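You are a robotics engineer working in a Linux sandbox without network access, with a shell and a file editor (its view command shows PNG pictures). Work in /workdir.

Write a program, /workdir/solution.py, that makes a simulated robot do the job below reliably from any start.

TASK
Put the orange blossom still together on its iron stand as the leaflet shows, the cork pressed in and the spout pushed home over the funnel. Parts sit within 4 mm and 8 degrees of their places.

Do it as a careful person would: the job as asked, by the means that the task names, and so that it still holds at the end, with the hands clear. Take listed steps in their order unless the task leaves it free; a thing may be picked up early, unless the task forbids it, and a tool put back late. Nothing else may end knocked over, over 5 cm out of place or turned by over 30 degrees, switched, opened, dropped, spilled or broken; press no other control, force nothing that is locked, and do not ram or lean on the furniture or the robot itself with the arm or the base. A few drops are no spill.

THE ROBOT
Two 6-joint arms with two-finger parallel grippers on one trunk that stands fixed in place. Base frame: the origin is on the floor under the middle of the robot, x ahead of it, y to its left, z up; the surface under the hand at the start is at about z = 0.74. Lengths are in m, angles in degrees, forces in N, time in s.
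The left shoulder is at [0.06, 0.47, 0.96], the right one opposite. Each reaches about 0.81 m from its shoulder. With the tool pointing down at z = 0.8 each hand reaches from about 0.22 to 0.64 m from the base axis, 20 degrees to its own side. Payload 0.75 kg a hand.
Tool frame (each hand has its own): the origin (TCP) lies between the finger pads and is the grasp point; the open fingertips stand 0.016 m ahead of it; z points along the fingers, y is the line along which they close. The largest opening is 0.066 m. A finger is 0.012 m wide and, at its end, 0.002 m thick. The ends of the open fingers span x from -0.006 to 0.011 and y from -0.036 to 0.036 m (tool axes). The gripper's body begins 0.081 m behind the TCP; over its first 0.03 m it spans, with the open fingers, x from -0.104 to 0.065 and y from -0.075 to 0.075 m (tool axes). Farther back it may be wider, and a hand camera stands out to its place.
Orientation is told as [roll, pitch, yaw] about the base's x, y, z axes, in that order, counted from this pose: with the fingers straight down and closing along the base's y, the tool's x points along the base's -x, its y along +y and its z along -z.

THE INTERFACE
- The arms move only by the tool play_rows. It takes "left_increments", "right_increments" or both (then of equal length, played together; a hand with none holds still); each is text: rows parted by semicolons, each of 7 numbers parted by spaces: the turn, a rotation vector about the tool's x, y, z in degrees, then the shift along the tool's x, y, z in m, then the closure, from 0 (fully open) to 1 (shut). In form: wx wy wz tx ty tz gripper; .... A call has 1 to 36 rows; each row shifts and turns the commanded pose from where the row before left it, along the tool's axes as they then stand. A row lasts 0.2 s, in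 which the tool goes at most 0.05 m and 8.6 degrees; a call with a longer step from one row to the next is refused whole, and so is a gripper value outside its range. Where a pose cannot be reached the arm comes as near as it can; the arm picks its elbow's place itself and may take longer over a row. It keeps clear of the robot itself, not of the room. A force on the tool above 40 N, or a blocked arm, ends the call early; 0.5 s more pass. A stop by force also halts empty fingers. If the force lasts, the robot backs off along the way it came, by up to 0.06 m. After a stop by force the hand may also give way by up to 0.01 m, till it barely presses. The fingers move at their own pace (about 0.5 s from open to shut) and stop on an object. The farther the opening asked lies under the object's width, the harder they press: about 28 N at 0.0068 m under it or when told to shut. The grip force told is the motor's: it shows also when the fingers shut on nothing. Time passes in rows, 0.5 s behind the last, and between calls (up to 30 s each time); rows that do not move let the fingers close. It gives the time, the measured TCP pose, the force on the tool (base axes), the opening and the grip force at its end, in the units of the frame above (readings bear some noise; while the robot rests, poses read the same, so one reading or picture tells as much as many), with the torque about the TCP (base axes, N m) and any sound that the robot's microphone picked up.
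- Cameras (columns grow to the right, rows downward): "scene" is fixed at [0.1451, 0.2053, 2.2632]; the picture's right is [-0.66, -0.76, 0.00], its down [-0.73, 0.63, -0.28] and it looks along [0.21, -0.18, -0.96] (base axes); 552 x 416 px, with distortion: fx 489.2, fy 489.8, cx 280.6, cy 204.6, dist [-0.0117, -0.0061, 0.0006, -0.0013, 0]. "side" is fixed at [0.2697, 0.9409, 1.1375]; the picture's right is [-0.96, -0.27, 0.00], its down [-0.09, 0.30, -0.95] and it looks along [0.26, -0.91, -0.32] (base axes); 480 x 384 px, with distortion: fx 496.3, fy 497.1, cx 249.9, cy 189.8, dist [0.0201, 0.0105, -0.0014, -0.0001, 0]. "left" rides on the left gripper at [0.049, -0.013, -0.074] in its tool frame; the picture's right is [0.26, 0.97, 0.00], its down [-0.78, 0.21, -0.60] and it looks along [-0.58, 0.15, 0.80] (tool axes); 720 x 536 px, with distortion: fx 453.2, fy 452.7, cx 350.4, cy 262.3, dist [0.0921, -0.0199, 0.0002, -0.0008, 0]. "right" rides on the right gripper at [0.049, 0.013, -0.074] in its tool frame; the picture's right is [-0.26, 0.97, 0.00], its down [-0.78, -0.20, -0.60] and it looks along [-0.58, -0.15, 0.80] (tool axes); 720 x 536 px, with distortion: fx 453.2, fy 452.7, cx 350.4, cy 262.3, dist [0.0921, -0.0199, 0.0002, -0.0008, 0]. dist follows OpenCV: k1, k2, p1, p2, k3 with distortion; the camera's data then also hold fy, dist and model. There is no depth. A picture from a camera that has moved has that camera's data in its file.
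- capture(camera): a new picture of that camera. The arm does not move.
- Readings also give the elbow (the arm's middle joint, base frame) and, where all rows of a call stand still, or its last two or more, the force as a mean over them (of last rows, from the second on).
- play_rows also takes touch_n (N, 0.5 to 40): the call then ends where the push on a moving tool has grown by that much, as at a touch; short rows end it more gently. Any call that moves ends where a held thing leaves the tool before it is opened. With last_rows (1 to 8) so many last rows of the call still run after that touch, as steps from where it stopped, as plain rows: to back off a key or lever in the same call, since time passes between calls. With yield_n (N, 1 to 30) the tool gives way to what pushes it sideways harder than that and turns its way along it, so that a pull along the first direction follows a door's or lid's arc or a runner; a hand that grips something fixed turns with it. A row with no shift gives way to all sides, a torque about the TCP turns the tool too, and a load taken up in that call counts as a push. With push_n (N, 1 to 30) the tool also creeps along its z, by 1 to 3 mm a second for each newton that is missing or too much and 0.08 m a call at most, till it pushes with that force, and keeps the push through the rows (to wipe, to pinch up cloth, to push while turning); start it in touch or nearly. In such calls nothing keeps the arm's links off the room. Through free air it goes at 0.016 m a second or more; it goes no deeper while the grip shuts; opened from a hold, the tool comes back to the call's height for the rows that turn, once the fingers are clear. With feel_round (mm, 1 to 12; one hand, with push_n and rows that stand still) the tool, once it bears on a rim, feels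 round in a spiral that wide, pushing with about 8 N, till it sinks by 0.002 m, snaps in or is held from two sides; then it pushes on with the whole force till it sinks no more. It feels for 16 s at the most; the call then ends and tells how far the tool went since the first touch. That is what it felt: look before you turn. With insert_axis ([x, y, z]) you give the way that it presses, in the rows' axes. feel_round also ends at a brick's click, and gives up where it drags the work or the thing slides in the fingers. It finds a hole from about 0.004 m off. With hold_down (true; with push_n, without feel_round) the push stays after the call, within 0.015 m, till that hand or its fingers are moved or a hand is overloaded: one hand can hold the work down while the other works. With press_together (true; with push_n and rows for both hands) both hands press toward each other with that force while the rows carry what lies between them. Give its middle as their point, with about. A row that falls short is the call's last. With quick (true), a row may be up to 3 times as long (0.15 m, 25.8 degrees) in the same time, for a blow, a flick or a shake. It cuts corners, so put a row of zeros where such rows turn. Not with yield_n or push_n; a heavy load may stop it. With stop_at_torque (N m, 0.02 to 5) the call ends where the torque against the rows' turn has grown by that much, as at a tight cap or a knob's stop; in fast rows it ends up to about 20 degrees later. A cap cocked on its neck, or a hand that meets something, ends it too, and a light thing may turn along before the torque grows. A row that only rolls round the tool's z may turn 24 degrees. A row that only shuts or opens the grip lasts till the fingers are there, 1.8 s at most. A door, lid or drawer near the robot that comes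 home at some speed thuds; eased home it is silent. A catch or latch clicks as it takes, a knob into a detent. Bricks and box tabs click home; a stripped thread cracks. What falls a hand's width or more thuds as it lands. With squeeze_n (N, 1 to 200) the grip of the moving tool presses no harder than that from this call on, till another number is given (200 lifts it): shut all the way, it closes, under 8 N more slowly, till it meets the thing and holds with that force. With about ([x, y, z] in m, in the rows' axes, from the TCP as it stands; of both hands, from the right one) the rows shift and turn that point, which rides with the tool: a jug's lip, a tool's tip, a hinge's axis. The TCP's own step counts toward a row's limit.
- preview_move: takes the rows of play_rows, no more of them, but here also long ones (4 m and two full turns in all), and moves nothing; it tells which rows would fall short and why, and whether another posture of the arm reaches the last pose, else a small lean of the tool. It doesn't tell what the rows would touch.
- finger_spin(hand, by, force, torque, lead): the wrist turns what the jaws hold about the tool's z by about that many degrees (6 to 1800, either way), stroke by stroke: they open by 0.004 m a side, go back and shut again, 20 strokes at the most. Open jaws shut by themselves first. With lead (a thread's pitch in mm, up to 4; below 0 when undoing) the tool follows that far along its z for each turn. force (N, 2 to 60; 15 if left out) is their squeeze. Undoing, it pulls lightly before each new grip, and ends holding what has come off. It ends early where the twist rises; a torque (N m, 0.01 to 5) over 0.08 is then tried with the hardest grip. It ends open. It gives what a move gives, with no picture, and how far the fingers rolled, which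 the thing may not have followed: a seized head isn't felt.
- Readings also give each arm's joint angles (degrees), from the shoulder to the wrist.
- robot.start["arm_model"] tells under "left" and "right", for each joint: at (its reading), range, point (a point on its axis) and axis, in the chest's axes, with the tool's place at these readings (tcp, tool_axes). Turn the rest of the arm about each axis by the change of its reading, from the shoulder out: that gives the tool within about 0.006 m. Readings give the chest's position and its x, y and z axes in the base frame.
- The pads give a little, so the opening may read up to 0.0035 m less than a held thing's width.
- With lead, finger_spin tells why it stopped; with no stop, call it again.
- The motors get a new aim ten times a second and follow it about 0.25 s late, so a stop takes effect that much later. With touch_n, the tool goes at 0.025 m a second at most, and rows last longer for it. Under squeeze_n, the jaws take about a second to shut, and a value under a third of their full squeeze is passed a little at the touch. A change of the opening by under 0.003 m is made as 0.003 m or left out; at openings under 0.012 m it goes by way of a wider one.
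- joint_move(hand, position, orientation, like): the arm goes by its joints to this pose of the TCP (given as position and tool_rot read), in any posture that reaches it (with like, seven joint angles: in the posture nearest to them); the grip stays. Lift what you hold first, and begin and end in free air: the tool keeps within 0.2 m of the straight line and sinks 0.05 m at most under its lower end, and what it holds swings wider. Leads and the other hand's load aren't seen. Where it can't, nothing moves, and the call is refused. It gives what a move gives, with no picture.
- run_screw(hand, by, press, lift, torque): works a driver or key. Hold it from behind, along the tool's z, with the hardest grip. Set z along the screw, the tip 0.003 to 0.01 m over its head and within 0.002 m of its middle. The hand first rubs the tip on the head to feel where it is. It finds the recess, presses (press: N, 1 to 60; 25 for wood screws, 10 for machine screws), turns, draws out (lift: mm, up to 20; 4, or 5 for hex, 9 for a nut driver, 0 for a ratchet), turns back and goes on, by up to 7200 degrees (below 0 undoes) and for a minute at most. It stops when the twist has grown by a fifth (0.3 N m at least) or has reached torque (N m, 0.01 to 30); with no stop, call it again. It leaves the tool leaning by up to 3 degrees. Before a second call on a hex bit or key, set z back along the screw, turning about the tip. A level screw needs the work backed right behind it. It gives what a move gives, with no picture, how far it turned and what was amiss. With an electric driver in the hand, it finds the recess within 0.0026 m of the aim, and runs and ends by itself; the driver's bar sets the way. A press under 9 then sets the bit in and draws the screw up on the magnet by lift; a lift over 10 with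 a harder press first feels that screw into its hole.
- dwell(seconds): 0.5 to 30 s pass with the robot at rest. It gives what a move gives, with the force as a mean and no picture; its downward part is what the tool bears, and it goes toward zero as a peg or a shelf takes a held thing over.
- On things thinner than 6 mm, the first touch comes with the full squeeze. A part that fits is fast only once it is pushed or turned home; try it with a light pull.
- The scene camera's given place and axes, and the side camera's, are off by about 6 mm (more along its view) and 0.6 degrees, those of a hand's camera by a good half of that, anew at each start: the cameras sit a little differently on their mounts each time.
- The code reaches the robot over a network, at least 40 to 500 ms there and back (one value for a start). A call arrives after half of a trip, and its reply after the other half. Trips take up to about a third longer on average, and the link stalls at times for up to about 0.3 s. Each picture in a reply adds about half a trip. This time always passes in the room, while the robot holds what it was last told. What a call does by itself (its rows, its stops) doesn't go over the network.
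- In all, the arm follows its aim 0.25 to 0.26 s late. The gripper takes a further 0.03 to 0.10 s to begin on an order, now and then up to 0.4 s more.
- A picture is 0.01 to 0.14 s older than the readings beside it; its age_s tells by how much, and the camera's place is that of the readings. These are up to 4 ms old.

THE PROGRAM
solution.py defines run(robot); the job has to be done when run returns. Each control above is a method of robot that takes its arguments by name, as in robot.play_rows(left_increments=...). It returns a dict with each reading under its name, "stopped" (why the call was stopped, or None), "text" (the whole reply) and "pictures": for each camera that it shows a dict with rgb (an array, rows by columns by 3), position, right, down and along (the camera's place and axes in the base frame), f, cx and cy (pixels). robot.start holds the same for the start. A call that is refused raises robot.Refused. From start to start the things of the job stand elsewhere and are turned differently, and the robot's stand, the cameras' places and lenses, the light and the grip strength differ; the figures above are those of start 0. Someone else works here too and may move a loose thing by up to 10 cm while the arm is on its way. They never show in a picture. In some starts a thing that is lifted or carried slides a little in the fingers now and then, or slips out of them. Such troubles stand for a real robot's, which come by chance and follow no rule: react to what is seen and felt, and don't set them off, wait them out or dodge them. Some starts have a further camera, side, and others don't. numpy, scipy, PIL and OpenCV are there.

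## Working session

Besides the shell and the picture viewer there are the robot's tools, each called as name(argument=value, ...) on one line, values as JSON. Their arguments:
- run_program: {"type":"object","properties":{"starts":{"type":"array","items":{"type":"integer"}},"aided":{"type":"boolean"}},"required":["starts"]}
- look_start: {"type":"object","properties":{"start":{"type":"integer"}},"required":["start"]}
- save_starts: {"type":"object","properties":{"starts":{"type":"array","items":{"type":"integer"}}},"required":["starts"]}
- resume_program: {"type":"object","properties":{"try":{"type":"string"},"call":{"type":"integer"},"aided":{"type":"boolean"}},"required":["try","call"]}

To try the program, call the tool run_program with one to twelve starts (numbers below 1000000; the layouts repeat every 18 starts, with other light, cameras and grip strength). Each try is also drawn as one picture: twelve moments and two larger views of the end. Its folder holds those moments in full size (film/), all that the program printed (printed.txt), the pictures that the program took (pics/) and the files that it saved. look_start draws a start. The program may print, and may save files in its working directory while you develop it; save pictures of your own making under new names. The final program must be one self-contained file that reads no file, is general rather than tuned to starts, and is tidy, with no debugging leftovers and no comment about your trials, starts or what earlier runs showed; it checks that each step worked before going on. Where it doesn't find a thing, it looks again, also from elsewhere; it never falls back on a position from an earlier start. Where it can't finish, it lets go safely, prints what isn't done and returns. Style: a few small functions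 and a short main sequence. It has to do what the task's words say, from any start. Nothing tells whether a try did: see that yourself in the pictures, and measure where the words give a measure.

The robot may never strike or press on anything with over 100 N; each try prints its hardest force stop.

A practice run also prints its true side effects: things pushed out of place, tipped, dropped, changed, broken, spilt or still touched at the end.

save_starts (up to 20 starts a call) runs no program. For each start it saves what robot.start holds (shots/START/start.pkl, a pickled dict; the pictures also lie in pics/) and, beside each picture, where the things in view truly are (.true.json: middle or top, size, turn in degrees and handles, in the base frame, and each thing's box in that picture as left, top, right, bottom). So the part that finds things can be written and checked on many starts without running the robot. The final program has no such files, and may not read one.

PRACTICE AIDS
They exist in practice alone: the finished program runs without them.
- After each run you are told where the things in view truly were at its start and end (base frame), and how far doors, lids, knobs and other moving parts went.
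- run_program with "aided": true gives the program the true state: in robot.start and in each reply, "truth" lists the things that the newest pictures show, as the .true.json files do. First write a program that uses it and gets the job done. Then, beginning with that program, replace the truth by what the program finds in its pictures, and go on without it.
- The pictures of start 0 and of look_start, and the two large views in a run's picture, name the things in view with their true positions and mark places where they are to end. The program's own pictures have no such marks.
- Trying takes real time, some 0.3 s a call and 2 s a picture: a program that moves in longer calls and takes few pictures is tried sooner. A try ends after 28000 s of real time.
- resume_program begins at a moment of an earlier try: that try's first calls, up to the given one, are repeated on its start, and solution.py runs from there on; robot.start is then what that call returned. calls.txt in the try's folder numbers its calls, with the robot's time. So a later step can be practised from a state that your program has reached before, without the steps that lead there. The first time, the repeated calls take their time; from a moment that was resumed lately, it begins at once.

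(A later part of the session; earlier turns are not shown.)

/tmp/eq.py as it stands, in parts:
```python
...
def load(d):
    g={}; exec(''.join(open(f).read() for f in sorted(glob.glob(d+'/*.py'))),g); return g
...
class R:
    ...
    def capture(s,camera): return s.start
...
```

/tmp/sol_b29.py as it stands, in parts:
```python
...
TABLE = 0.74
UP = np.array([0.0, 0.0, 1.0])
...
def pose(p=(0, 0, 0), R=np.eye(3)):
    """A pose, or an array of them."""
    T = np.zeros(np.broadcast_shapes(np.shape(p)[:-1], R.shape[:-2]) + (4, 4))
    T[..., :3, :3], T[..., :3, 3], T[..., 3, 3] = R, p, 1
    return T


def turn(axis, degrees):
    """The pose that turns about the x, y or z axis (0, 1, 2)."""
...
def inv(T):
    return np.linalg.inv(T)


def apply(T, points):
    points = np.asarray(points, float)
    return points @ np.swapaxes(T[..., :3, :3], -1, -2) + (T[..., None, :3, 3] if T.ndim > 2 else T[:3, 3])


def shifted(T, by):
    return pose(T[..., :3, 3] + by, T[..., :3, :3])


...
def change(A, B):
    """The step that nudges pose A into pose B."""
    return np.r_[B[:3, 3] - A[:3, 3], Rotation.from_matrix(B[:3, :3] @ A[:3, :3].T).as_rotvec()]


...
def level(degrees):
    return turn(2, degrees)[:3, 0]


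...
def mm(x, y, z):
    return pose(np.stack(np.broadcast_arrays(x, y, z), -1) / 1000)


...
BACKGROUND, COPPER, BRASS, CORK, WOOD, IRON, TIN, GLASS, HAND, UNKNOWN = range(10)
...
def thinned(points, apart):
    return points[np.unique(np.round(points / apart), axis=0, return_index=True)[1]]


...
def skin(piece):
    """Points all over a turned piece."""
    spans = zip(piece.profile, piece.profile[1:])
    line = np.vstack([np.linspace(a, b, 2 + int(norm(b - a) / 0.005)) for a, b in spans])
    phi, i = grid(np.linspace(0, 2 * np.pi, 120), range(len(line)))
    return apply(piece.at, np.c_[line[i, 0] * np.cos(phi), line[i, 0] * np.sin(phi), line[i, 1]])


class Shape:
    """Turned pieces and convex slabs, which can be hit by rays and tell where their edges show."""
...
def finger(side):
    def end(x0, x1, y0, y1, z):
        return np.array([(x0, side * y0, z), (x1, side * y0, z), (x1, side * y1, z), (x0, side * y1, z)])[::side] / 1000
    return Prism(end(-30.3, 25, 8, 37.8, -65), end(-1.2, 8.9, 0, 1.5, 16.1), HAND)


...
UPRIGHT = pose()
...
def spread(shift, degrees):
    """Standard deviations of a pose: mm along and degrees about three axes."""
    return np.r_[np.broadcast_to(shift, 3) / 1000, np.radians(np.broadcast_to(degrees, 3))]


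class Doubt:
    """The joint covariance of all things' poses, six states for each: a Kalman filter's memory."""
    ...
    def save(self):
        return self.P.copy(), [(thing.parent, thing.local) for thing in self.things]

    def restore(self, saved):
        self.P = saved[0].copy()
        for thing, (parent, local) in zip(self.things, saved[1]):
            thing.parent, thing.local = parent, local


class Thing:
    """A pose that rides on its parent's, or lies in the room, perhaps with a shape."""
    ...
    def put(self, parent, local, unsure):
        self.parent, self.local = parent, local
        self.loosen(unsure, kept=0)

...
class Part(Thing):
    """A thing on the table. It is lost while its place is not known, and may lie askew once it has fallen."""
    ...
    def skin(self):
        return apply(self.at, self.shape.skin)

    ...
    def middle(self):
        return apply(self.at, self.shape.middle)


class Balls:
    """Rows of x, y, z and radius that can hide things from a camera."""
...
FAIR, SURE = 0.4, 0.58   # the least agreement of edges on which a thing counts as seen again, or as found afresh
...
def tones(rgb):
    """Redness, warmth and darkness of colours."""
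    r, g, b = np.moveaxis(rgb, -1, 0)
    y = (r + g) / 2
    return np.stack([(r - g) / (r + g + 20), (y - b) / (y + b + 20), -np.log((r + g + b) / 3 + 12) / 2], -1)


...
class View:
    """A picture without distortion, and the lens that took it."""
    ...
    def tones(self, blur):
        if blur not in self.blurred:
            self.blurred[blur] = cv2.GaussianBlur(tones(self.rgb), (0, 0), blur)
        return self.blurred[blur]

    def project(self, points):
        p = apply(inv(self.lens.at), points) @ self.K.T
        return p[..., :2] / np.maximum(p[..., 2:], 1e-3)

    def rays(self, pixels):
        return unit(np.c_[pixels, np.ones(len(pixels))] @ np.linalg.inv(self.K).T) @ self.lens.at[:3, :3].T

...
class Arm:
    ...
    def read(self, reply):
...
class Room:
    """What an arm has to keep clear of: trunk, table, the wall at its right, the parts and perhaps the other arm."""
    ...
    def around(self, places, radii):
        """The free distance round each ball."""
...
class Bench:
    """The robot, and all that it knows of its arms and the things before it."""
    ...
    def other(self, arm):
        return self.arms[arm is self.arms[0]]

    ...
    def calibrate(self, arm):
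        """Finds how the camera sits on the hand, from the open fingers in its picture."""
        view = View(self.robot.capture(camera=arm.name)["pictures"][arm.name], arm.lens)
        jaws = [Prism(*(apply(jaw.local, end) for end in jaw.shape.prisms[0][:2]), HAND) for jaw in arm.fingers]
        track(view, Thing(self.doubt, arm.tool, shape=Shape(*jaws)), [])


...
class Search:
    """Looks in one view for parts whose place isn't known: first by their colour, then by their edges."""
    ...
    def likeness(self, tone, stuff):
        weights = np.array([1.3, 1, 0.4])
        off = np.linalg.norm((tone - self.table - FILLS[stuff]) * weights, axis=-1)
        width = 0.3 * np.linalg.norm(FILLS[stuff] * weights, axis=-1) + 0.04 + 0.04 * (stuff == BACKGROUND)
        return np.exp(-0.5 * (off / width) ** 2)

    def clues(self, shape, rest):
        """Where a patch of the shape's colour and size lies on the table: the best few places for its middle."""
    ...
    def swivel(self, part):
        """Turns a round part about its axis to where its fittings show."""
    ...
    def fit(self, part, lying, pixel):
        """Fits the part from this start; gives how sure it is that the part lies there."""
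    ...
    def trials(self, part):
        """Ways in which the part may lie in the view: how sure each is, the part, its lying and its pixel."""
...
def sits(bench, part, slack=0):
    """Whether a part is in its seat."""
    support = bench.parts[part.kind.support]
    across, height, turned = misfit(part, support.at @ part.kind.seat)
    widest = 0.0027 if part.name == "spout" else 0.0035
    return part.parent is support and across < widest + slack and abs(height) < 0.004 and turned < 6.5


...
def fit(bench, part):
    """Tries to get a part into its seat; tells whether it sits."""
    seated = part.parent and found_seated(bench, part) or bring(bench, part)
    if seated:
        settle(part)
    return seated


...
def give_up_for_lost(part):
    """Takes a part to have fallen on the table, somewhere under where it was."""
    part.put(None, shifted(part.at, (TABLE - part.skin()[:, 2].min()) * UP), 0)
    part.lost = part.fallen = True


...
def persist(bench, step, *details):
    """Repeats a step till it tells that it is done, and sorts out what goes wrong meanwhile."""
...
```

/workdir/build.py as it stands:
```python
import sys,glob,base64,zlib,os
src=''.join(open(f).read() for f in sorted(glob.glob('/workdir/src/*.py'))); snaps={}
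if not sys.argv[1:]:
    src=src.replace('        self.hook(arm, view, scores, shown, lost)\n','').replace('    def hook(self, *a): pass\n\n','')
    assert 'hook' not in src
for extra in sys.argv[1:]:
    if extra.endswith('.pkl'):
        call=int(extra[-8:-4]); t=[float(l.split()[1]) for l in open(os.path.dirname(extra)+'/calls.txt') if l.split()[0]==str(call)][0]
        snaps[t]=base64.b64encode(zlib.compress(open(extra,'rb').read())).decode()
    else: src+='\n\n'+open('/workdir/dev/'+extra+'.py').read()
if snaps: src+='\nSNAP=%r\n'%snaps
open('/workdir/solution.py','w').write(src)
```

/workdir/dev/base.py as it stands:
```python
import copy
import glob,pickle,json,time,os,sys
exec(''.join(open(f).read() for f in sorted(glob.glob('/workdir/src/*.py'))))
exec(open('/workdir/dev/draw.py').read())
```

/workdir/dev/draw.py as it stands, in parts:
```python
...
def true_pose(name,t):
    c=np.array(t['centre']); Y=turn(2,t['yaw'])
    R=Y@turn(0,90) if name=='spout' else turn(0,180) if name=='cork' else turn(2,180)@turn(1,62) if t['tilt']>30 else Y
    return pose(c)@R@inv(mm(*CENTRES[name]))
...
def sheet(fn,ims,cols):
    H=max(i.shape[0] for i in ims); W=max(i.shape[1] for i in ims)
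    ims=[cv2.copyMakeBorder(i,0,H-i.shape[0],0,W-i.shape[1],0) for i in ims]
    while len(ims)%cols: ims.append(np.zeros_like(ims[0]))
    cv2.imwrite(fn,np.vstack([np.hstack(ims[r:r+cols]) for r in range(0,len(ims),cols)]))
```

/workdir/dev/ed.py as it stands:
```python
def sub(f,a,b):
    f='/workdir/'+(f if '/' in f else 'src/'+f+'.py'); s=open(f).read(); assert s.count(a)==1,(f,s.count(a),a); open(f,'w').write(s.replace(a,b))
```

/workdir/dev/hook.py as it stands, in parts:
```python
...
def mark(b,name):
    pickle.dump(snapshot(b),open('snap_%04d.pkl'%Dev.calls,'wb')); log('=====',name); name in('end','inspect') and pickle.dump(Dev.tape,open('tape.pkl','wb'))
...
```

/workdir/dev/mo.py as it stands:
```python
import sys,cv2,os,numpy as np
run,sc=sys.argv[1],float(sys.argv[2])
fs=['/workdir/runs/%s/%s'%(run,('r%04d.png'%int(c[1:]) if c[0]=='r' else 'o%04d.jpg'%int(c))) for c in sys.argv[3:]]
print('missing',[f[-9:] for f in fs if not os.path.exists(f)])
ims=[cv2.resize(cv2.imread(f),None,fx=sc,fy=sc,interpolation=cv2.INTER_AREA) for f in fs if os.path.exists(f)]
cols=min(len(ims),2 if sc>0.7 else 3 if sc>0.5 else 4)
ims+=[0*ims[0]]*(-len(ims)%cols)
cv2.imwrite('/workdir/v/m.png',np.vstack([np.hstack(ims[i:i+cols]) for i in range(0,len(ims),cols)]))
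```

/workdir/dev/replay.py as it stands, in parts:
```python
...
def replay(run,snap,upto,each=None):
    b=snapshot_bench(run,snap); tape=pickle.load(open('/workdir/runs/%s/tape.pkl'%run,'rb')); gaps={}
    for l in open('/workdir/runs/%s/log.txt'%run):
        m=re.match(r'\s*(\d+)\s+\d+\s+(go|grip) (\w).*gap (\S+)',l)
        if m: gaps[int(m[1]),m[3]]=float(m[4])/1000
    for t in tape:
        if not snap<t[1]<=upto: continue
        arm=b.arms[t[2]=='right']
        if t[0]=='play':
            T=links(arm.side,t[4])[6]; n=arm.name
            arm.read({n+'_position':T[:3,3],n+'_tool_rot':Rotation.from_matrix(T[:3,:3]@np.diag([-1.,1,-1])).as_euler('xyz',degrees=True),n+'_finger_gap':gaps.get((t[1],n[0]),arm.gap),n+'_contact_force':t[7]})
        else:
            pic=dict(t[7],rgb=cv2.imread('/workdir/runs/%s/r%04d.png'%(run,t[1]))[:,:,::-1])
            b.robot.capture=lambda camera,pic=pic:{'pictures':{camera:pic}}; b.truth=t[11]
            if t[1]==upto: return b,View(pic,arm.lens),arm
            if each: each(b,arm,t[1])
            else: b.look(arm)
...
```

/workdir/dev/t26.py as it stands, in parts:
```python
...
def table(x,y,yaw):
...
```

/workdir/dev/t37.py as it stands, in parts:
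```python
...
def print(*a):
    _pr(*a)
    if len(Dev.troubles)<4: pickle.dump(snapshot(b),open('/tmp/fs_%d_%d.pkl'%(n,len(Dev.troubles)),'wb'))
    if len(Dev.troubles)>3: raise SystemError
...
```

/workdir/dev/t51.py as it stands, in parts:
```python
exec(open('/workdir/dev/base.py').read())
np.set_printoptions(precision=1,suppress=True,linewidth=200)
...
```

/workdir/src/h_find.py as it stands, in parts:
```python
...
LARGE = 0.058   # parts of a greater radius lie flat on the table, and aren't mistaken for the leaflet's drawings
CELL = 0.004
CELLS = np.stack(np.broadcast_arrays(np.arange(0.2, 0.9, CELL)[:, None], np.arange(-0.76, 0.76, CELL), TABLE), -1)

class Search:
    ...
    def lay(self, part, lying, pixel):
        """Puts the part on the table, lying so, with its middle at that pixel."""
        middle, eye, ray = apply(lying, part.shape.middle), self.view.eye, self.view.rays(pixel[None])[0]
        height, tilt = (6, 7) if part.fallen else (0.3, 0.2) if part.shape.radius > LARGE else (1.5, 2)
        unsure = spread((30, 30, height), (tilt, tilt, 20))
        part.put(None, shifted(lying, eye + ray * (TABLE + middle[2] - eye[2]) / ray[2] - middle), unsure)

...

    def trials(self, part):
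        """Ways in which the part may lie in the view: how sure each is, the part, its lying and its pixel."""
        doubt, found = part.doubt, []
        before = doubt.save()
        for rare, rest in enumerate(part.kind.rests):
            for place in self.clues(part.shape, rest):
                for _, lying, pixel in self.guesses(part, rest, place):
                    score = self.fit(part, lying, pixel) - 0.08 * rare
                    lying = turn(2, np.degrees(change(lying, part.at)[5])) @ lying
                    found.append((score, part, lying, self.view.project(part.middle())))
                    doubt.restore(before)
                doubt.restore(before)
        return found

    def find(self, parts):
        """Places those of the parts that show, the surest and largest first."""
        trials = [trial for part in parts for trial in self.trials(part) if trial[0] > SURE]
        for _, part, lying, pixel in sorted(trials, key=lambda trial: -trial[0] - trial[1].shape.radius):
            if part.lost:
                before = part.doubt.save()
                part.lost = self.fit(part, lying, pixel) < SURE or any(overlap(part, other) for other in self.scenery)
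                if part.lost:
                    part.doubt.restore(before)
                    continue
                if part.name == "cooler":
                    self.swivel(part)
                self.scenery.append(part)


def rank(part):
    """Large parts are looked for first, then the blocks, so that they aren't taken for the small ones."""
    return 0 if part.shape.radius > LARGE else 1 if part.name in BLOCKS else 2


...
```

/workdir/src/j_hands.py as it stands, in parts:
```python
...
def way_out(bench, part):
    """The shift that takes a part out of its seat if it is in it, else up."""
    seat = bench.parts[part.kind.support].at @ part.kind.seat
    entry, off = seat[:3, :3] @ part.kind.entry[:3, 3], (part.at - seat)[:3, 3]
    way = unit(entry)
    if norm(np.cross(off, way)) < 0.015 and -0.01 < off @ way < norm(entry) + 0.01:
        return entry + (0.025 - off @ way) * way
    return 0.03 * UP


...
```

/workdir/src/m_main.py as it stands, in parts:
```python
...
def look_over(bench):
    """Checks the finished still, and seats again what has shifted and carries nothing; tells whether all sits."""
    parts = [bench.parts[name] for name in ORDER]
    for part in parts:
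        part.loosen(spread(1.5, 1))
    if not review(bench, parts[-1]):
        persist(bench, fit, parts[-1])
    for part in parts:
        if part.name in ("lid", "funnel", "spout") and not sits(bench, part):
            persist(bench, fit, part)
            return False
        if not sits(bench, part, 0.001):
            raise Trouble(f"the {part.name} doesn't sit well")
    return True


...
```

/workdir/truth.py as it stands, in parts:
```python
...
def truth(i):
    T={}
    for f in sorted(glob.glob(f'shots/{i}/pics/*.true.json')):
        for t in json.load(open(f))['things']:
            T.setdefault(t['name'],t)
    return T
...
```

View /workdir/v/m.png

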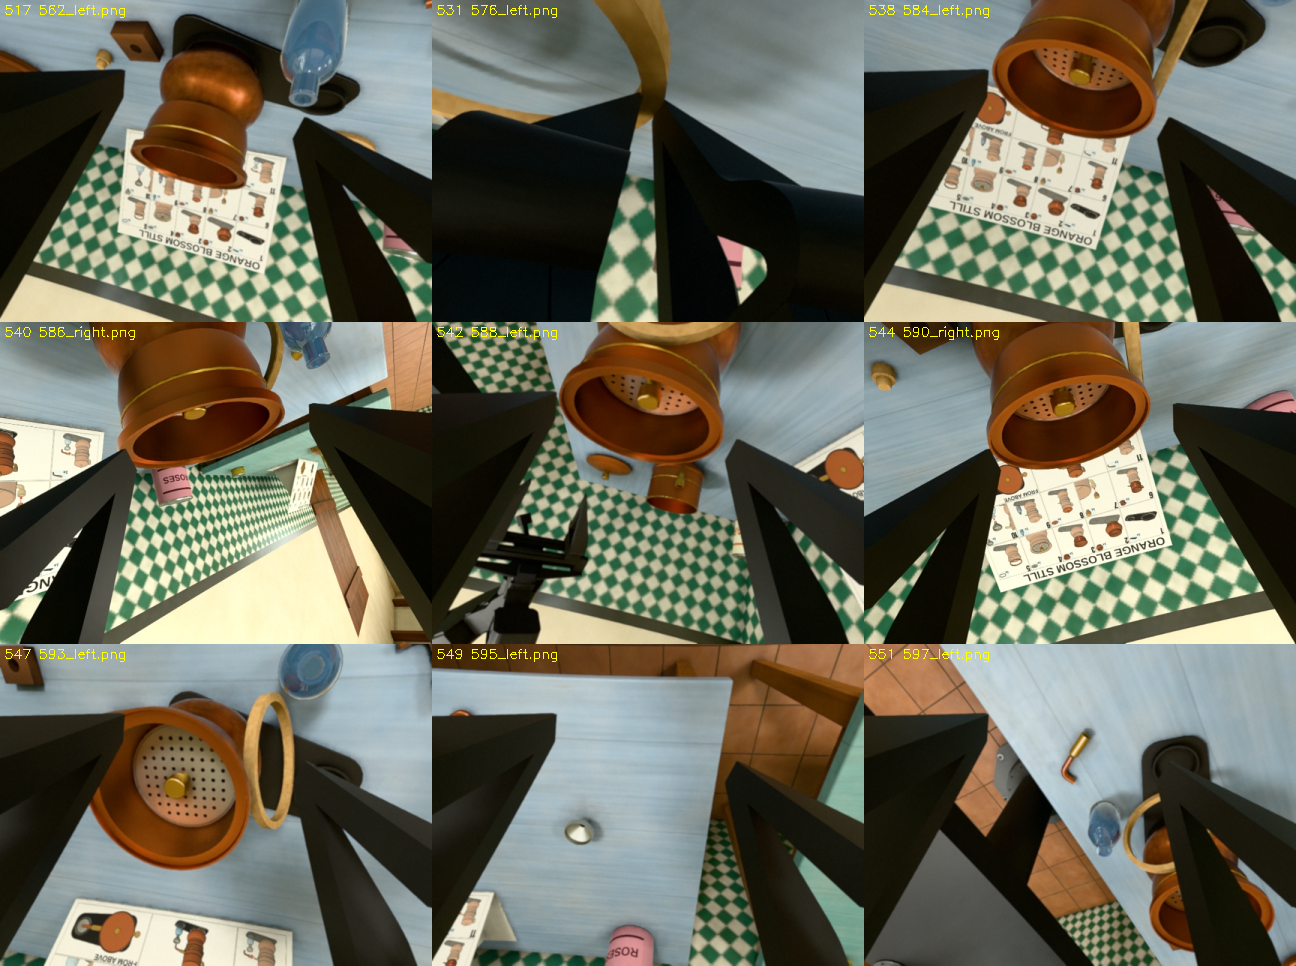

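```bash
cd /workdir && cat dev/draw.py; python3 - <<'E'
import json,glob
d=json.load(open(glob.glob('/workdir/shots/0/pics/*scene.true.json')[0])); print(d.keys()); print(d['things'][4])
E
cat dev/ed.py; sed -n 540,560p runs/029_start104/calls.txt | tr '\n' ';'
```

```text
TRUE_NAMES={'iron stand':'stand','copper boiler':'boiler','blossom pan':'pan','sieve disc':'sieve','cork ring':'ring','copper cooler':'cooler','copper lid':'lid','blossom water bottle':'bottle','tin funnel':'funnel','spout pipe':'spout','cork stopper':'cork','stopper block':'cork block','funnel block':'funnel block'}
CENTRES={'stand':(0,0,8.4),'boiler':(0,0,50),'pan':(0,0,36.5),'sieve':(0,0,15.5),'ring':(0,0,5),'cooler':(5,0,52.5),'lid':(0,0,25),'bottle':(0,0,52),'funnel':(0,0,23),'spout':(43,0,-10),'cork':(0,0,13.5),'cork block':(0,0,9),'funnel block':(0,0,11)}
def true_pose(name,t):
    c=np.array(t['centre']); Y=turn(2,t['yaw'])
    R=Y@turn(0,90) if name=='spout' else turn(0,180) if name=='cork' else turn(2,180)@turn(1,62) if t['tilt']>30 else Y
    return pose(c)@R@inv(mm(*CENTRES[name]))
def overlay(view,things,others,scale=1,rot=True):
    im=np.clip(255*(view.rgb/255)**0.75,0,255).astype(np.uint8)[:,:,::-1].copy()
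    if scale!=1: im=cv2.resize(im,None,fx=scale,fy=scale,interpolation=cv2.INTER_CUBIC)
    for t in things:
        try: e=Edges(view,t,others,6/scale)
        except Exception: continue
        if not e.length: continue
        tr=e.pulls(*e.search(3),1.2)[1]
        for p,g in zip(e.pixels()[0],tr):
            cv2.circle(im,tuple(np.round(((p+.5)*scale-.5)*16).astype(int)),14,(0,255,0) if g>0.4 else (255,0,255),-1,cv2.LINE_AA,4)
    return im[::-1,::-1].copy() if rot else im
def label(im,t,row=0):
    cv2.putText(im,t,(3,14+15*row),0,0.45,(0,0,0),3); cv2.putText(im,t,(3,14+15*row),0,0.45,(0,255,255),1); return im
def sheet(fn,ims,cols):
    H=max(i.shape[0] for i in ims); W=max(i.shape[1] for i in ims)
    ims=[cv2.copyMakeBorder(i,0,H-i.shape[0],0,W-i.shape[1],0) for i in ims]
    while len(ims)%cols: ims.append(np.zeros_like(ims[0]))
    cv2.imwrite(fn,np.vstack([np.hstack(ims[r:r+cols]) for r in range(0,len(ims),cols)]))
dict_keys(['time_s', 'things'])
{'name': 'cork ring', 'centre': [0.598, 0.165, 0.745], 'size': [0.136, 0.136, 0.01], 'yaw': -86.0, 'tilt': 0, 'foot_top_z': [0.74, 0.75], 'handles': [[0.602, 0.102, 0.746], [0.593, 0.229, 0.746]], 'box': [175, 204, 218, 246]}
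def sub(f,a,b):
    f='/workdir/'+(f if '/' in f else 'src/'+f+'.py'); s=open(f).read(); assert s.count(a)==1,(f,s.count(a),a); open(f,'w').write(s.replace(a,b))
540 1231.9 s capture;541 1238.7 s play_rows;542 1239.0 s capture;543 1246.1 s play_rows;544 1246.4 s capture;545 1252.6 s play_rows;546 1257.2 s play_rows;547 1257.4 s capture;548 1263.1 s play_rows;549 1263.3 s capture;550 1270.0 s play_rows;551 1270.2 s capture;552 1275.9 s play_rows;553 1276.1 s capture;554 1281.1 s play_rows;555 1283.9 s play_rows;556 1284.1 s capture;557 1288.5 s play_rows;558 1288.7 s capture;559 1292.6 s play_rows;560 1292.8 s capture;
```

```bash
cd /workdir && cat > /tmp/e1.py <<'E'
import sys; sys.path.insert(0,'/workdir/dev')
from ed import sub
sub('h_find','''    def trials(self, part):
        """Ways in which the part may lie in the view: how sure each is, the part, its lying and its pixel."""
        doubt, found = part.doubt, []
        before = doubt.save()
        for rare, rest in enumerate(part.kind.rests):
            for place in self.clues(part.shape, rest):
                for _, lying, pixel in self.guesses(part, rest, place):
                    score = self.fit(part, lying, pixel) - 0.08 * rare
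                    lying = turn(2, np.degrees(change(lying, part.at)[5])) @ lying
                    found.append((score, part, lying, self.view.project(part.middle())))
                    doubt.restore(before)
                doubt.restore(before)
        return found
''','''    def trials(self, part, rests, handicap):
        """Ways in which the part may lie in the view: how sure each is, the part, its lying and its pixel."""
        before, found = part.doubt.save(), []
        guesses = [guess for rest in rests for place in self.clues(part.shape, rest)
                   for guess in self.guesses(part, rest, place)]
        for _, lying, pixel in sorted(guesses, key=lambda guess: -guess[0])[:9]:
            part.doubt.restore(before)
            score = self.fit(part, lying, pixel) - handicap
            lying = part.at if part.fallen else turn(2, np.degrees(change(lying, part.at)[5])) @ lying
            found.append((score, part, lying, self.view.project(part.middle())))
        part.doubt.restore(before)
        return found

    def findings(self, part):
        """The sure ones among the part's usual ways of lying and, if it has fallen, its ways of leaning."""
        found = [trial for rare, rest in enumerate(part.kind.rests) for trial in self.trials(part, [rest], 0.08 * rare)]
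        if part.fallen and all(trial[0] < PLAIN for trial in found):
            found += self.trials(part, leanings(part.shape), 0.04)
        return [trial for trial in found if trial[0] > SURE]

    def face_outward(self, ring):
        """Takes the more open one of the ring's two like sides for its top."""
        others = cKDTree(np.vstack([other.skin() for other in self.scenery if isinstance(other, Part)]))
        sides = ring.at @ np.array([UPRIGHT, pose(2 * ring.shape.middle) @ turn(0, 180)])
        fronts = apply(sides, [0.06 * UP])[:, 0]
        ring.local = sides[np.minimum(others.query(fronts)[0], fronts[:, 2] - TABLE).argmax()]
''')
sub('h_find','''        trials = [trial for part in parts for trial in self.trials(part) if trial[0] > SURE]
''','''        trials = [trial for part in parts for trial in self.findings(part)]
''')
sub('h_find','''                    self.swivel(part)
''','''                    self.swivel(part)
                if part.name == "ring" and part.fallen:
                    self.face_outward(part)
''')
sub('h_find','''def rank(part):''','''def leanings(shape):
    """Ever more tilted poses of a shape, with its lowest point on the table."""
    tilted = turn(1, np.arange(15, 180, 15))
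    return shifted(tilted, -apply(tilted, shape.skin)[..., 2:].min(1) * UP)


def rank(part):''')
sub('h_find','''CELL = 0.004
''','''PLAIN = 0.8     # an agreement on which no other way of lying needs to be tried
CELL = 0.004
''')
sub('h_find','''        middle, eye, ray = apply(lying, part.shape.middle), self.view.eye, self.view.rays(pixel[None])[0]
''','''        middle, eye, ray = apply(lying, part.shape.middle), self.view.eye, self.view.rays(pixel[None])[0]
''')
sub('h_find','''            lying = part.at if part.fallen else''','''            lying = shifted(part.at, -TABLE * UP) if part.fallen else''')
sub('j_hands','''    """The shift that takes a part out of its seat if it is in it, else up."""''','''    """The shift that takes a part out of its seat if it is in it, else up, and off what it may lean on."""''')
sub('j_hands','''    return 0.03 * UP
''','''    shifts = 0.03 * np.array([UP, *(UP + level(bearing) for bearing in range(0, 360, 45) if part.fallen)])
    room, points = Room(bench, [part]), thinned(part.skin(), 0.005)
    return max(shifts, key=lambda by: sum(min(room.around(points + k * by, 0).min(), 0.008) for k in (0.4, 0.7, 1)))
''')
sub('m_main','sits(bench, part, 0.001)','sits(bench, part, 0.003)')
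E
python3 /tmp/e1.py
cat > dev/adopt.py <<'E'
# resume from a run that has no snapshot: the state is taken from the truth
SEATED=('boiler','pan','sieve'); FALLEN='ring'; GO=('ring',); WHERE=(0.45,0.07)
def _adopt(robot):
    robot=Rec(robot); st=robot.start
    robot.start=dict(st,pictures=robot.capture(camera='scene')['pictures']); truth=dict(Dev.truth)
    b=Bench(robot); b.surveyed=True; log({k:(t['centre'],t['yaw'],t['tilt']) for k,t in truth.items()})
    for k,t in truth.items():
        p=b.parts[k]; T=true_pose(k,t); p.lost=False
        if k=='cork' : T=pose(t['centre'])@turn(0,180)@inv(mm(*CENTRES[k]))
        p.put(None,T,spread((2,2,0.3),(0.2,0.2,1)))
    for k in SEATED:
        p=b.parts[k]; s=b.parts[p.kind.support]; p.put(s,p.kind.seat,spread((1.5,1.5,.3),.2)); p.lost=False
    b.berth=b.parts['stand'].at; p=b.parts[FALLEN]; p.put(None,pose((*WHERE,TABLE)),0); give_up_for_lost(p)
    for a in b.arms: b.calibrate(a)
    b.troubles=1
    for k in GO: persist(b,fit,b.parts[k])
def run(robot):
    try: _adopt(robot)
    except Exception: log(traceback.format_exc()); _print(traceback.format_exc()[-300:])
    mark(Dev.bench,'end'); _print(Dev.calls,'calls',len(Dev.troubles),'troubles',*[t[:120] for t in Dev.troubles])
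Dev.limit=130
E
python3 build.py draw hook adopt
```

```text
(no output)
```

resume_program(try="029_start104", call=549, aided=true)

```text
start 104: the program ran to its end; ended at 1850 s after 131 calls; force stops 0; side effects: none; picture: runs/030_start104/film.png
truly, at the start (base frame, m): iron stand middle [0.621, -0.122, 0.748], turned -64.0 degrees; copper boiler middle [0.417, 0.349, 0.79], turned -71.0 degrees; blossom pan middle [0.693, 0.372, 0.776], turned 104.0 degrees; sieve disc middle [0.439, 0.16, 0.755], turned 88.0 degrees; cork ring middle [0.597, 0.166, 0.745], turned 87.0 degrees; copper cooler middle [0.608, -0.438, 0.792], turned -86.0 degrees; copper lid middle [0.42, -0.534, 0.765], turned 38.0 degrees; blossom water bottle middle [0.472, -0.349, 0.792], turned -110.0 degrees; tin funnel middle [0.461, -0.107, 0.767], turned -81.0 degrees; spout pipe middle [0.381, -0.078, 0.748], turned -110.0 degrees; cork stopper middle [0.45, 0.053, 0.753], turned -16.0 degrees; funnel block middle [0.461, -0.107, 0.751], turned -81.0 degrees; stopper block middle [0.385, -0.25, 0.749], turned -90.0 degrees
truly, at the end (base frame, m): 
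y", line 2450, in g
    r=f(*a,**k)
  File "solution.py", line 1090, in play
    reply = self.robot.play_rows(**rows)
  File "solution.py", line 2401, in f
    if Dev.calls>Dev.limit: raise SystemError('call limit')
                            ^^^^^^^^^^^^^^^^^^^^^^^^^^^^^^^
SystemError: call limit

131 calls 0 troubles
```

```bash
cd /workdir; cut -c1-200 runs/030_start104/log.txt | grep -v "  go " | head -60; head -1 runs/030_start104/log.txt; ls -l --time-style=full-iso runs/030_start104/ | awk '{print $7,$9}' | sort | sed -n '2p;5p;$p'
```

```text
  1    0 {}
  3    0 STEP fit ring
  5 1270 look l  +stand +bottle LOST ring,cooler,cork,lid,funnel,spout,cork block,funnel block
  7 1290 look l  LOST ring,cooler,cork,lid,funnel,spout,cork block,funnel block
  9 1298 look l stand 0.81 bottl 0.73 +funnel LOST ring,cooler,cork,lid,spout,cork block,funnel block
 11 1313 look l pan 0.69 stand 0.76 sieve 0.77 boile 0.77 bottl 0.65 +spout +cork block +funnel block LOST ring,cooler,cork,lid
 14 1328 look r  +cooler +lid LOST ring,cork
 16 1339 look r coole 0.75 stand 0.78 cork  0.88 lid 0.85 funne 0.79 +cork LOST ring
 18 1348 look r pan 0.80 stand 0.81 sieve 0.89 boile 0.84 funne 0.88 cork  0.85 spout 0.89 bottl 0.73 LOST ring
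 21 1363 look l stand 0.62 pan 0.63 spout 0.87 bottl 0.65 cork  0.86 boile 0.64 funne 0.87 cork 0.85 LOST ring
 23 1367 look l stand 0.70 spout 0.86 pan 0.63 funne 0.65 boile 0.76 bottl 0.68 LOST ring
 26 1380 look r pan 0.73 funne 0.88 stand 0.73 cork  0.86 boile 0.71 cork 0.85 bottl 0.67 LOST ring
 28 1386 look r lid 0.87 cork  0.89 LOST ring
 31 1397 look l funne 0.81 LOST ring
 33 1407 look l stand 0.78 funne 0.73 pan 0.73 LOST ring
 35 1417 look l pan 0.81 stand 0.75 sieve 0.82 bottl 0.60 LOST ring
 38 1432 look r coole 0.87 lid 0.84 LOST ring
 40 1439 look r coole 0.76 lid 0.89 cork 0.84 LOST ring
 42 1446 look r pan 0.80 sieve 0.90 funne 0.59 LOST ring
 45 1462 look l pan 0.73 sieve 0.61 stand 0.74 boile 0.81 bottl 0.69 funne 0.87 LOST ring
 47 1470 look l stand 0.72 spout 0.87 bottl 0.65 LOST ring
 49 1480 look l funne 0.74 spout 0.82 LOST ring
 51 1484 look l  LOST ring
 54 1501 look r pan 0.73 sieve 0.81 stand 0.80 boile 0.68 cork  0.88 coole 0.85 funne 0.88 cork 0.87 LOST ring
 56 1506 look r coole 0.76 lid 0.87 cork  0.73 cork 0.83 funne 0.78 LOST ring
 58 1512 look r coole 0.67 lid 0.86 cork  0.68 +ring
 61 1530 look l pan 0.76 stand 0.67 boile 0.47 bottl 0.68 funne 0.87
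 63 1539 look l pan 0.73 coole 0.81 stand 0.51 boile 0.74 f 0.59 bottl 0.74 f 0.74
 63 1539 GAUGE ring off [ 0.9 -0.4] 
 63 1539 ===== inspect
 66 1549 look r pan 0.81 coole 0.84 lid 0.89 funne 0.89 cork  0.85 stand 0.63 boile 0.78 cork 0.86 LOST ring
 67 1549 look r ring 0.03 pan 0.64 coole 0.81 lid 0.83 funne 0.81 cork  0.82 stand 0.62 boile 0.78 cork 0.80 LOST ring
 69 1564 look r lid 0.83 stand 0.67 cork  0.88 funne 0.87 boile 0.78 pan 0.78 cork 0.82 LOST ring
 72 1570 look l funne 0.63 spout 0.89 LOST ring
 74 1581 look l pan 0.78 stand 0.66 spout 0.87 boile 0.64 sieve 0.78 bottl 0.69 funne 0.67 funne 0.87 lid 0.75 cork  0.88 +ring
 76 1593 look l pan 0.79 stand 0.73 boile 0.62 sieve 0.86 bottl 0.69 LOST ring
 77 1593 look l pan 0.61 ring 0.13 stand 0.69 sieve 0.85 boile 0.55 bottl 0.57 LOST ring
 79 1617 look l pan 0.78 stand 0.75 sieve 0.79 boile 0.68 coole 0.74 bottl 0.63 LOST ring
 81 1632 look l funne 0.77 LOST ring
 83 1640 look l stand 0.79 spout 0.90 funne 0.71 bottl 0.67 LOST ring
 85 1650 look l pan 0.79 coole 0.75 stand 0.76 sieve 0.79 boile 0.69 spout 0.88 funne 0.86 bottl 0.65 cork 0.82 LOST ring
 88 1662 look r coole 0.72 lid 0.82 cork  0.84 LOST ring
 90 1669 look r pan 0.82 lid 0.87 cork  0.81 funne 0.84 stand 0.64 cork 0.84 boile 0.79 sieve 0.88 LOST ring
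 92 1679 look r pan 0.80 stand 0.82 boile 0.84 funne 0.89 sieve 0.88 cork  0.85 bottl 0.73 LOST ring
 95 1694 look l stand 0.70 pan 0.62 sieve 0.88 bottl 0.71 spout 0.86 boile 0.52 LOST ring
 97 1702 look l stand 0.81 spout 0.87 funne 0.69 LOST ring
100 1714 look r stand 0.71 pan 0.67 cork  0.87 boile 0.73 spout 0.87 funne 0.89 bottl 0.76 LOST ring
102 1722 look r coole 0.84 funne 0.88 cork  0.88 stand 0.66 lid 0.82 boile 0.77 cork 0.83 LOST ring
105 1729 look l funne 0.72 LOST ring
107 1741 look l stand 0.76 funne 0.70 pan 0.60 LOST ring
109 1749 look l pan 0.81 stand 0.76 sieve 0.81 bottl 0.61 LOST ring
112 1764 look r coole 0.84 lid 0.88 LOST ring
114 1771 look r coole 0.72 lid 0.89 cork 0.85 LOST ring
116 1777 look r pan 0.79 funne 0.60 stand 0.86 boile 0.69 LOST ring
119 1793 look l pan 0.75 sieve 0.71 stand 0.74 boile 0.77 bottl 0.69 funne 0.87 LOST ring
121 1801 look l stand 0.75 spout 0.88 pan 0.62 funne 0.68 LOST ring
123 1805 look l funne 0.67 stand 0.78 LOST ring
125 1814 look l  LOST ring
128 1836 look r pan 0.79 sieve 0.85 funne 0.88 boile 0.81 stand 0.87 cork 0.84 bottl 0.76 LOST ring
130 1841 look r coole 0.79 cork  0.82 funne 0.81 stand 0.79 cork 0.87 LOST ring
  1    0 {}
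00:00:00.000000000 calls.txt
19:09:10.954466901 o0005.jpg
19:25:19.053620155 film
```

```bash
cd /workdir/dev && cat > off1.py <<'E'
exec(open('/workdir/dev/base.py').read())
def looks(run):
    tape=pickle.load(open('/workdir/runs/%s/tape.pkl'%run,'rb')); return {e[1]:e for e in tape if e[0]=='look'}
def scene(run,e,name,poses=None):
    _,call,arm,lens,parts,fingers,balls,pic=e[:8]; d=Doubt(); parts=poses or parts
    view=View(dict(pic,rgb=cv2.imread('/workdir/runs/%s/r%04d.png'%(run,call))[:,:,::-1]),Thing(d,None,lens,spread(0.7,0.15)))
    sc=[]
    for k,T in parts.items():
        if k!=name: p=Part(d,k); p.put(None,T,0); p.lost=False; sc.append(p)
    sc+=[Thing(d,None,T,0,Shape(finger(w))) for T,w in zip(fingers,(1,-1,1,-1))]+[Balls(balls)]
    p=Part(d,name); p.fallen=True
    return view,sc,p
E
cat > t110.py <<'E'
exec(open('/workdir/dev/off1.py').read())
run='030_start104'; L=looks(run); ims=[]
for c,e in L.items():
    t=e[11].get('ring')
    if t: print(c,t['box'],end='; ')
    if t: T=t
print(T)
print(pickle.load(open('/workdir/runs/%s/snap_0063.pkl'%run,'rb'))['top'])
E
python3 t110.py; python3 mo.py 030_start104 0.44 5 7 11 18 21 23 26 35 45 54 58 74 76 79 85 92
```

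```text
missing []Traceback (most recent call last):
  File "/workdir/dev/t110.py", line 7, in <module>
    print(T)
          ^
NameError: name 'T' is not defined. Did you mean: 't'?
```

View /workdir/v/m.png

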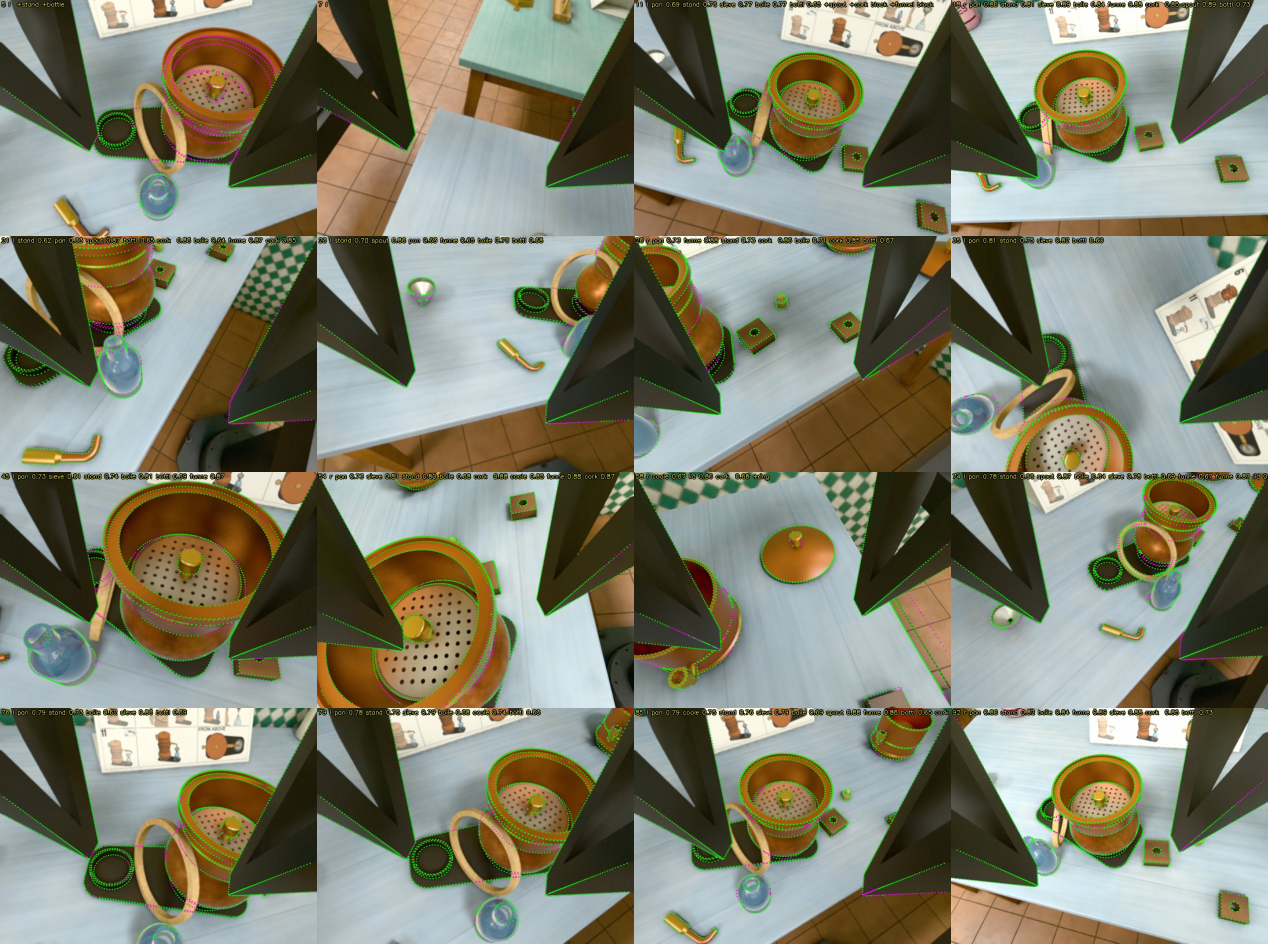

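```bash
cd /workdir/dev && cat > t111.py <<'E'
exec(open('/workdir/dev/off1.py').read())
run='030_start104'; L=looks(run); ims=[]
top=pickle.load(open('/workdir/runs/%s/snap_0063.pkl'%run,'rb'))['top']; print(top)
T=L[74][4]['ring']; print(T.round(3))
for c in (5,11,23,35,76,79,85,92,58):
    view,sc,p=scene(run,L[c],'ring'); S=Search(view,sc,top)
    tone=view.tones(1); like=S.likeness(tone,CORK); cop=S.likeness(tone,COPPER)
    im=np.uint8(255*np.dstack([S.bare*0.4,like,cop*0.6]))
    t=time.time(); cl=[q for r in leanings(p.shape) for q in S.clues(p.shape,r)]
    for q in cl: cv2.circle(im,tuple(view.project(q).astype(int)),5,(255,255,255),-1)
    print(c,len(cl),np.round(cl[:3],3).tolist())
    ims.append(cv2.resize(im[::-1,::-1],None,fx=.6,fy=.6,interpolation=cv2.INTER_AREA))
sheet('/workdir/v/m.png',ims,3)
E
python3 t111.py
```

```text
[[ 0.345 -0.735]
 [ 0.78   0.583]]
[[-0.936  0.109 -0.333  0.475]
 [-0.113 -0.994 -0.009  0.093]
 [-0.332  0.029  0.943  0.814]
 [ 0.     0.     0.     1.   ]]
5 30 [[0.804, 0.068, 0.762], [0.524, 0.124, 0.762], [0.52, 0.06, 0.762]]
11 28 [[0.8, 0.164, 0.762], [0.824, -0.188, 0.762], [0.896, -0.224, 0.762]]
23 19 [[0.592, -0.032, 0.762], [0.644, 0.088, 0.762], [0.7, 0.0, 0.762]]
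35 27 [[0.82, 0.06, 0.762], [0.82, 0.172, 0.762], [0.896, -0.22, 0.762]]
76 30 [[0.544, 0.048, 0.762], [0.836, -0.2, 0.762], [0.656, 0.076, 0.762]]
79 27 [[0.516, 0.064, 0.762], [0.828, 0.048, 0.762], [0.632, 0.056, 0.762]]
85 26 [[0.808, -0.196, 0.762], [0.82, -0.08, 0.762], [0.552, 0.132, 0.762]]
92 30 [[0.84, 0.06, 0.762], [0.868, -0.048, 0.762], [0.868, 0.46, 0.762]]
58 19 [[0.372, -0.336, 0.762], [0.26, -0.312, 0.762], [0.372, -0.324, 0.778]]
```

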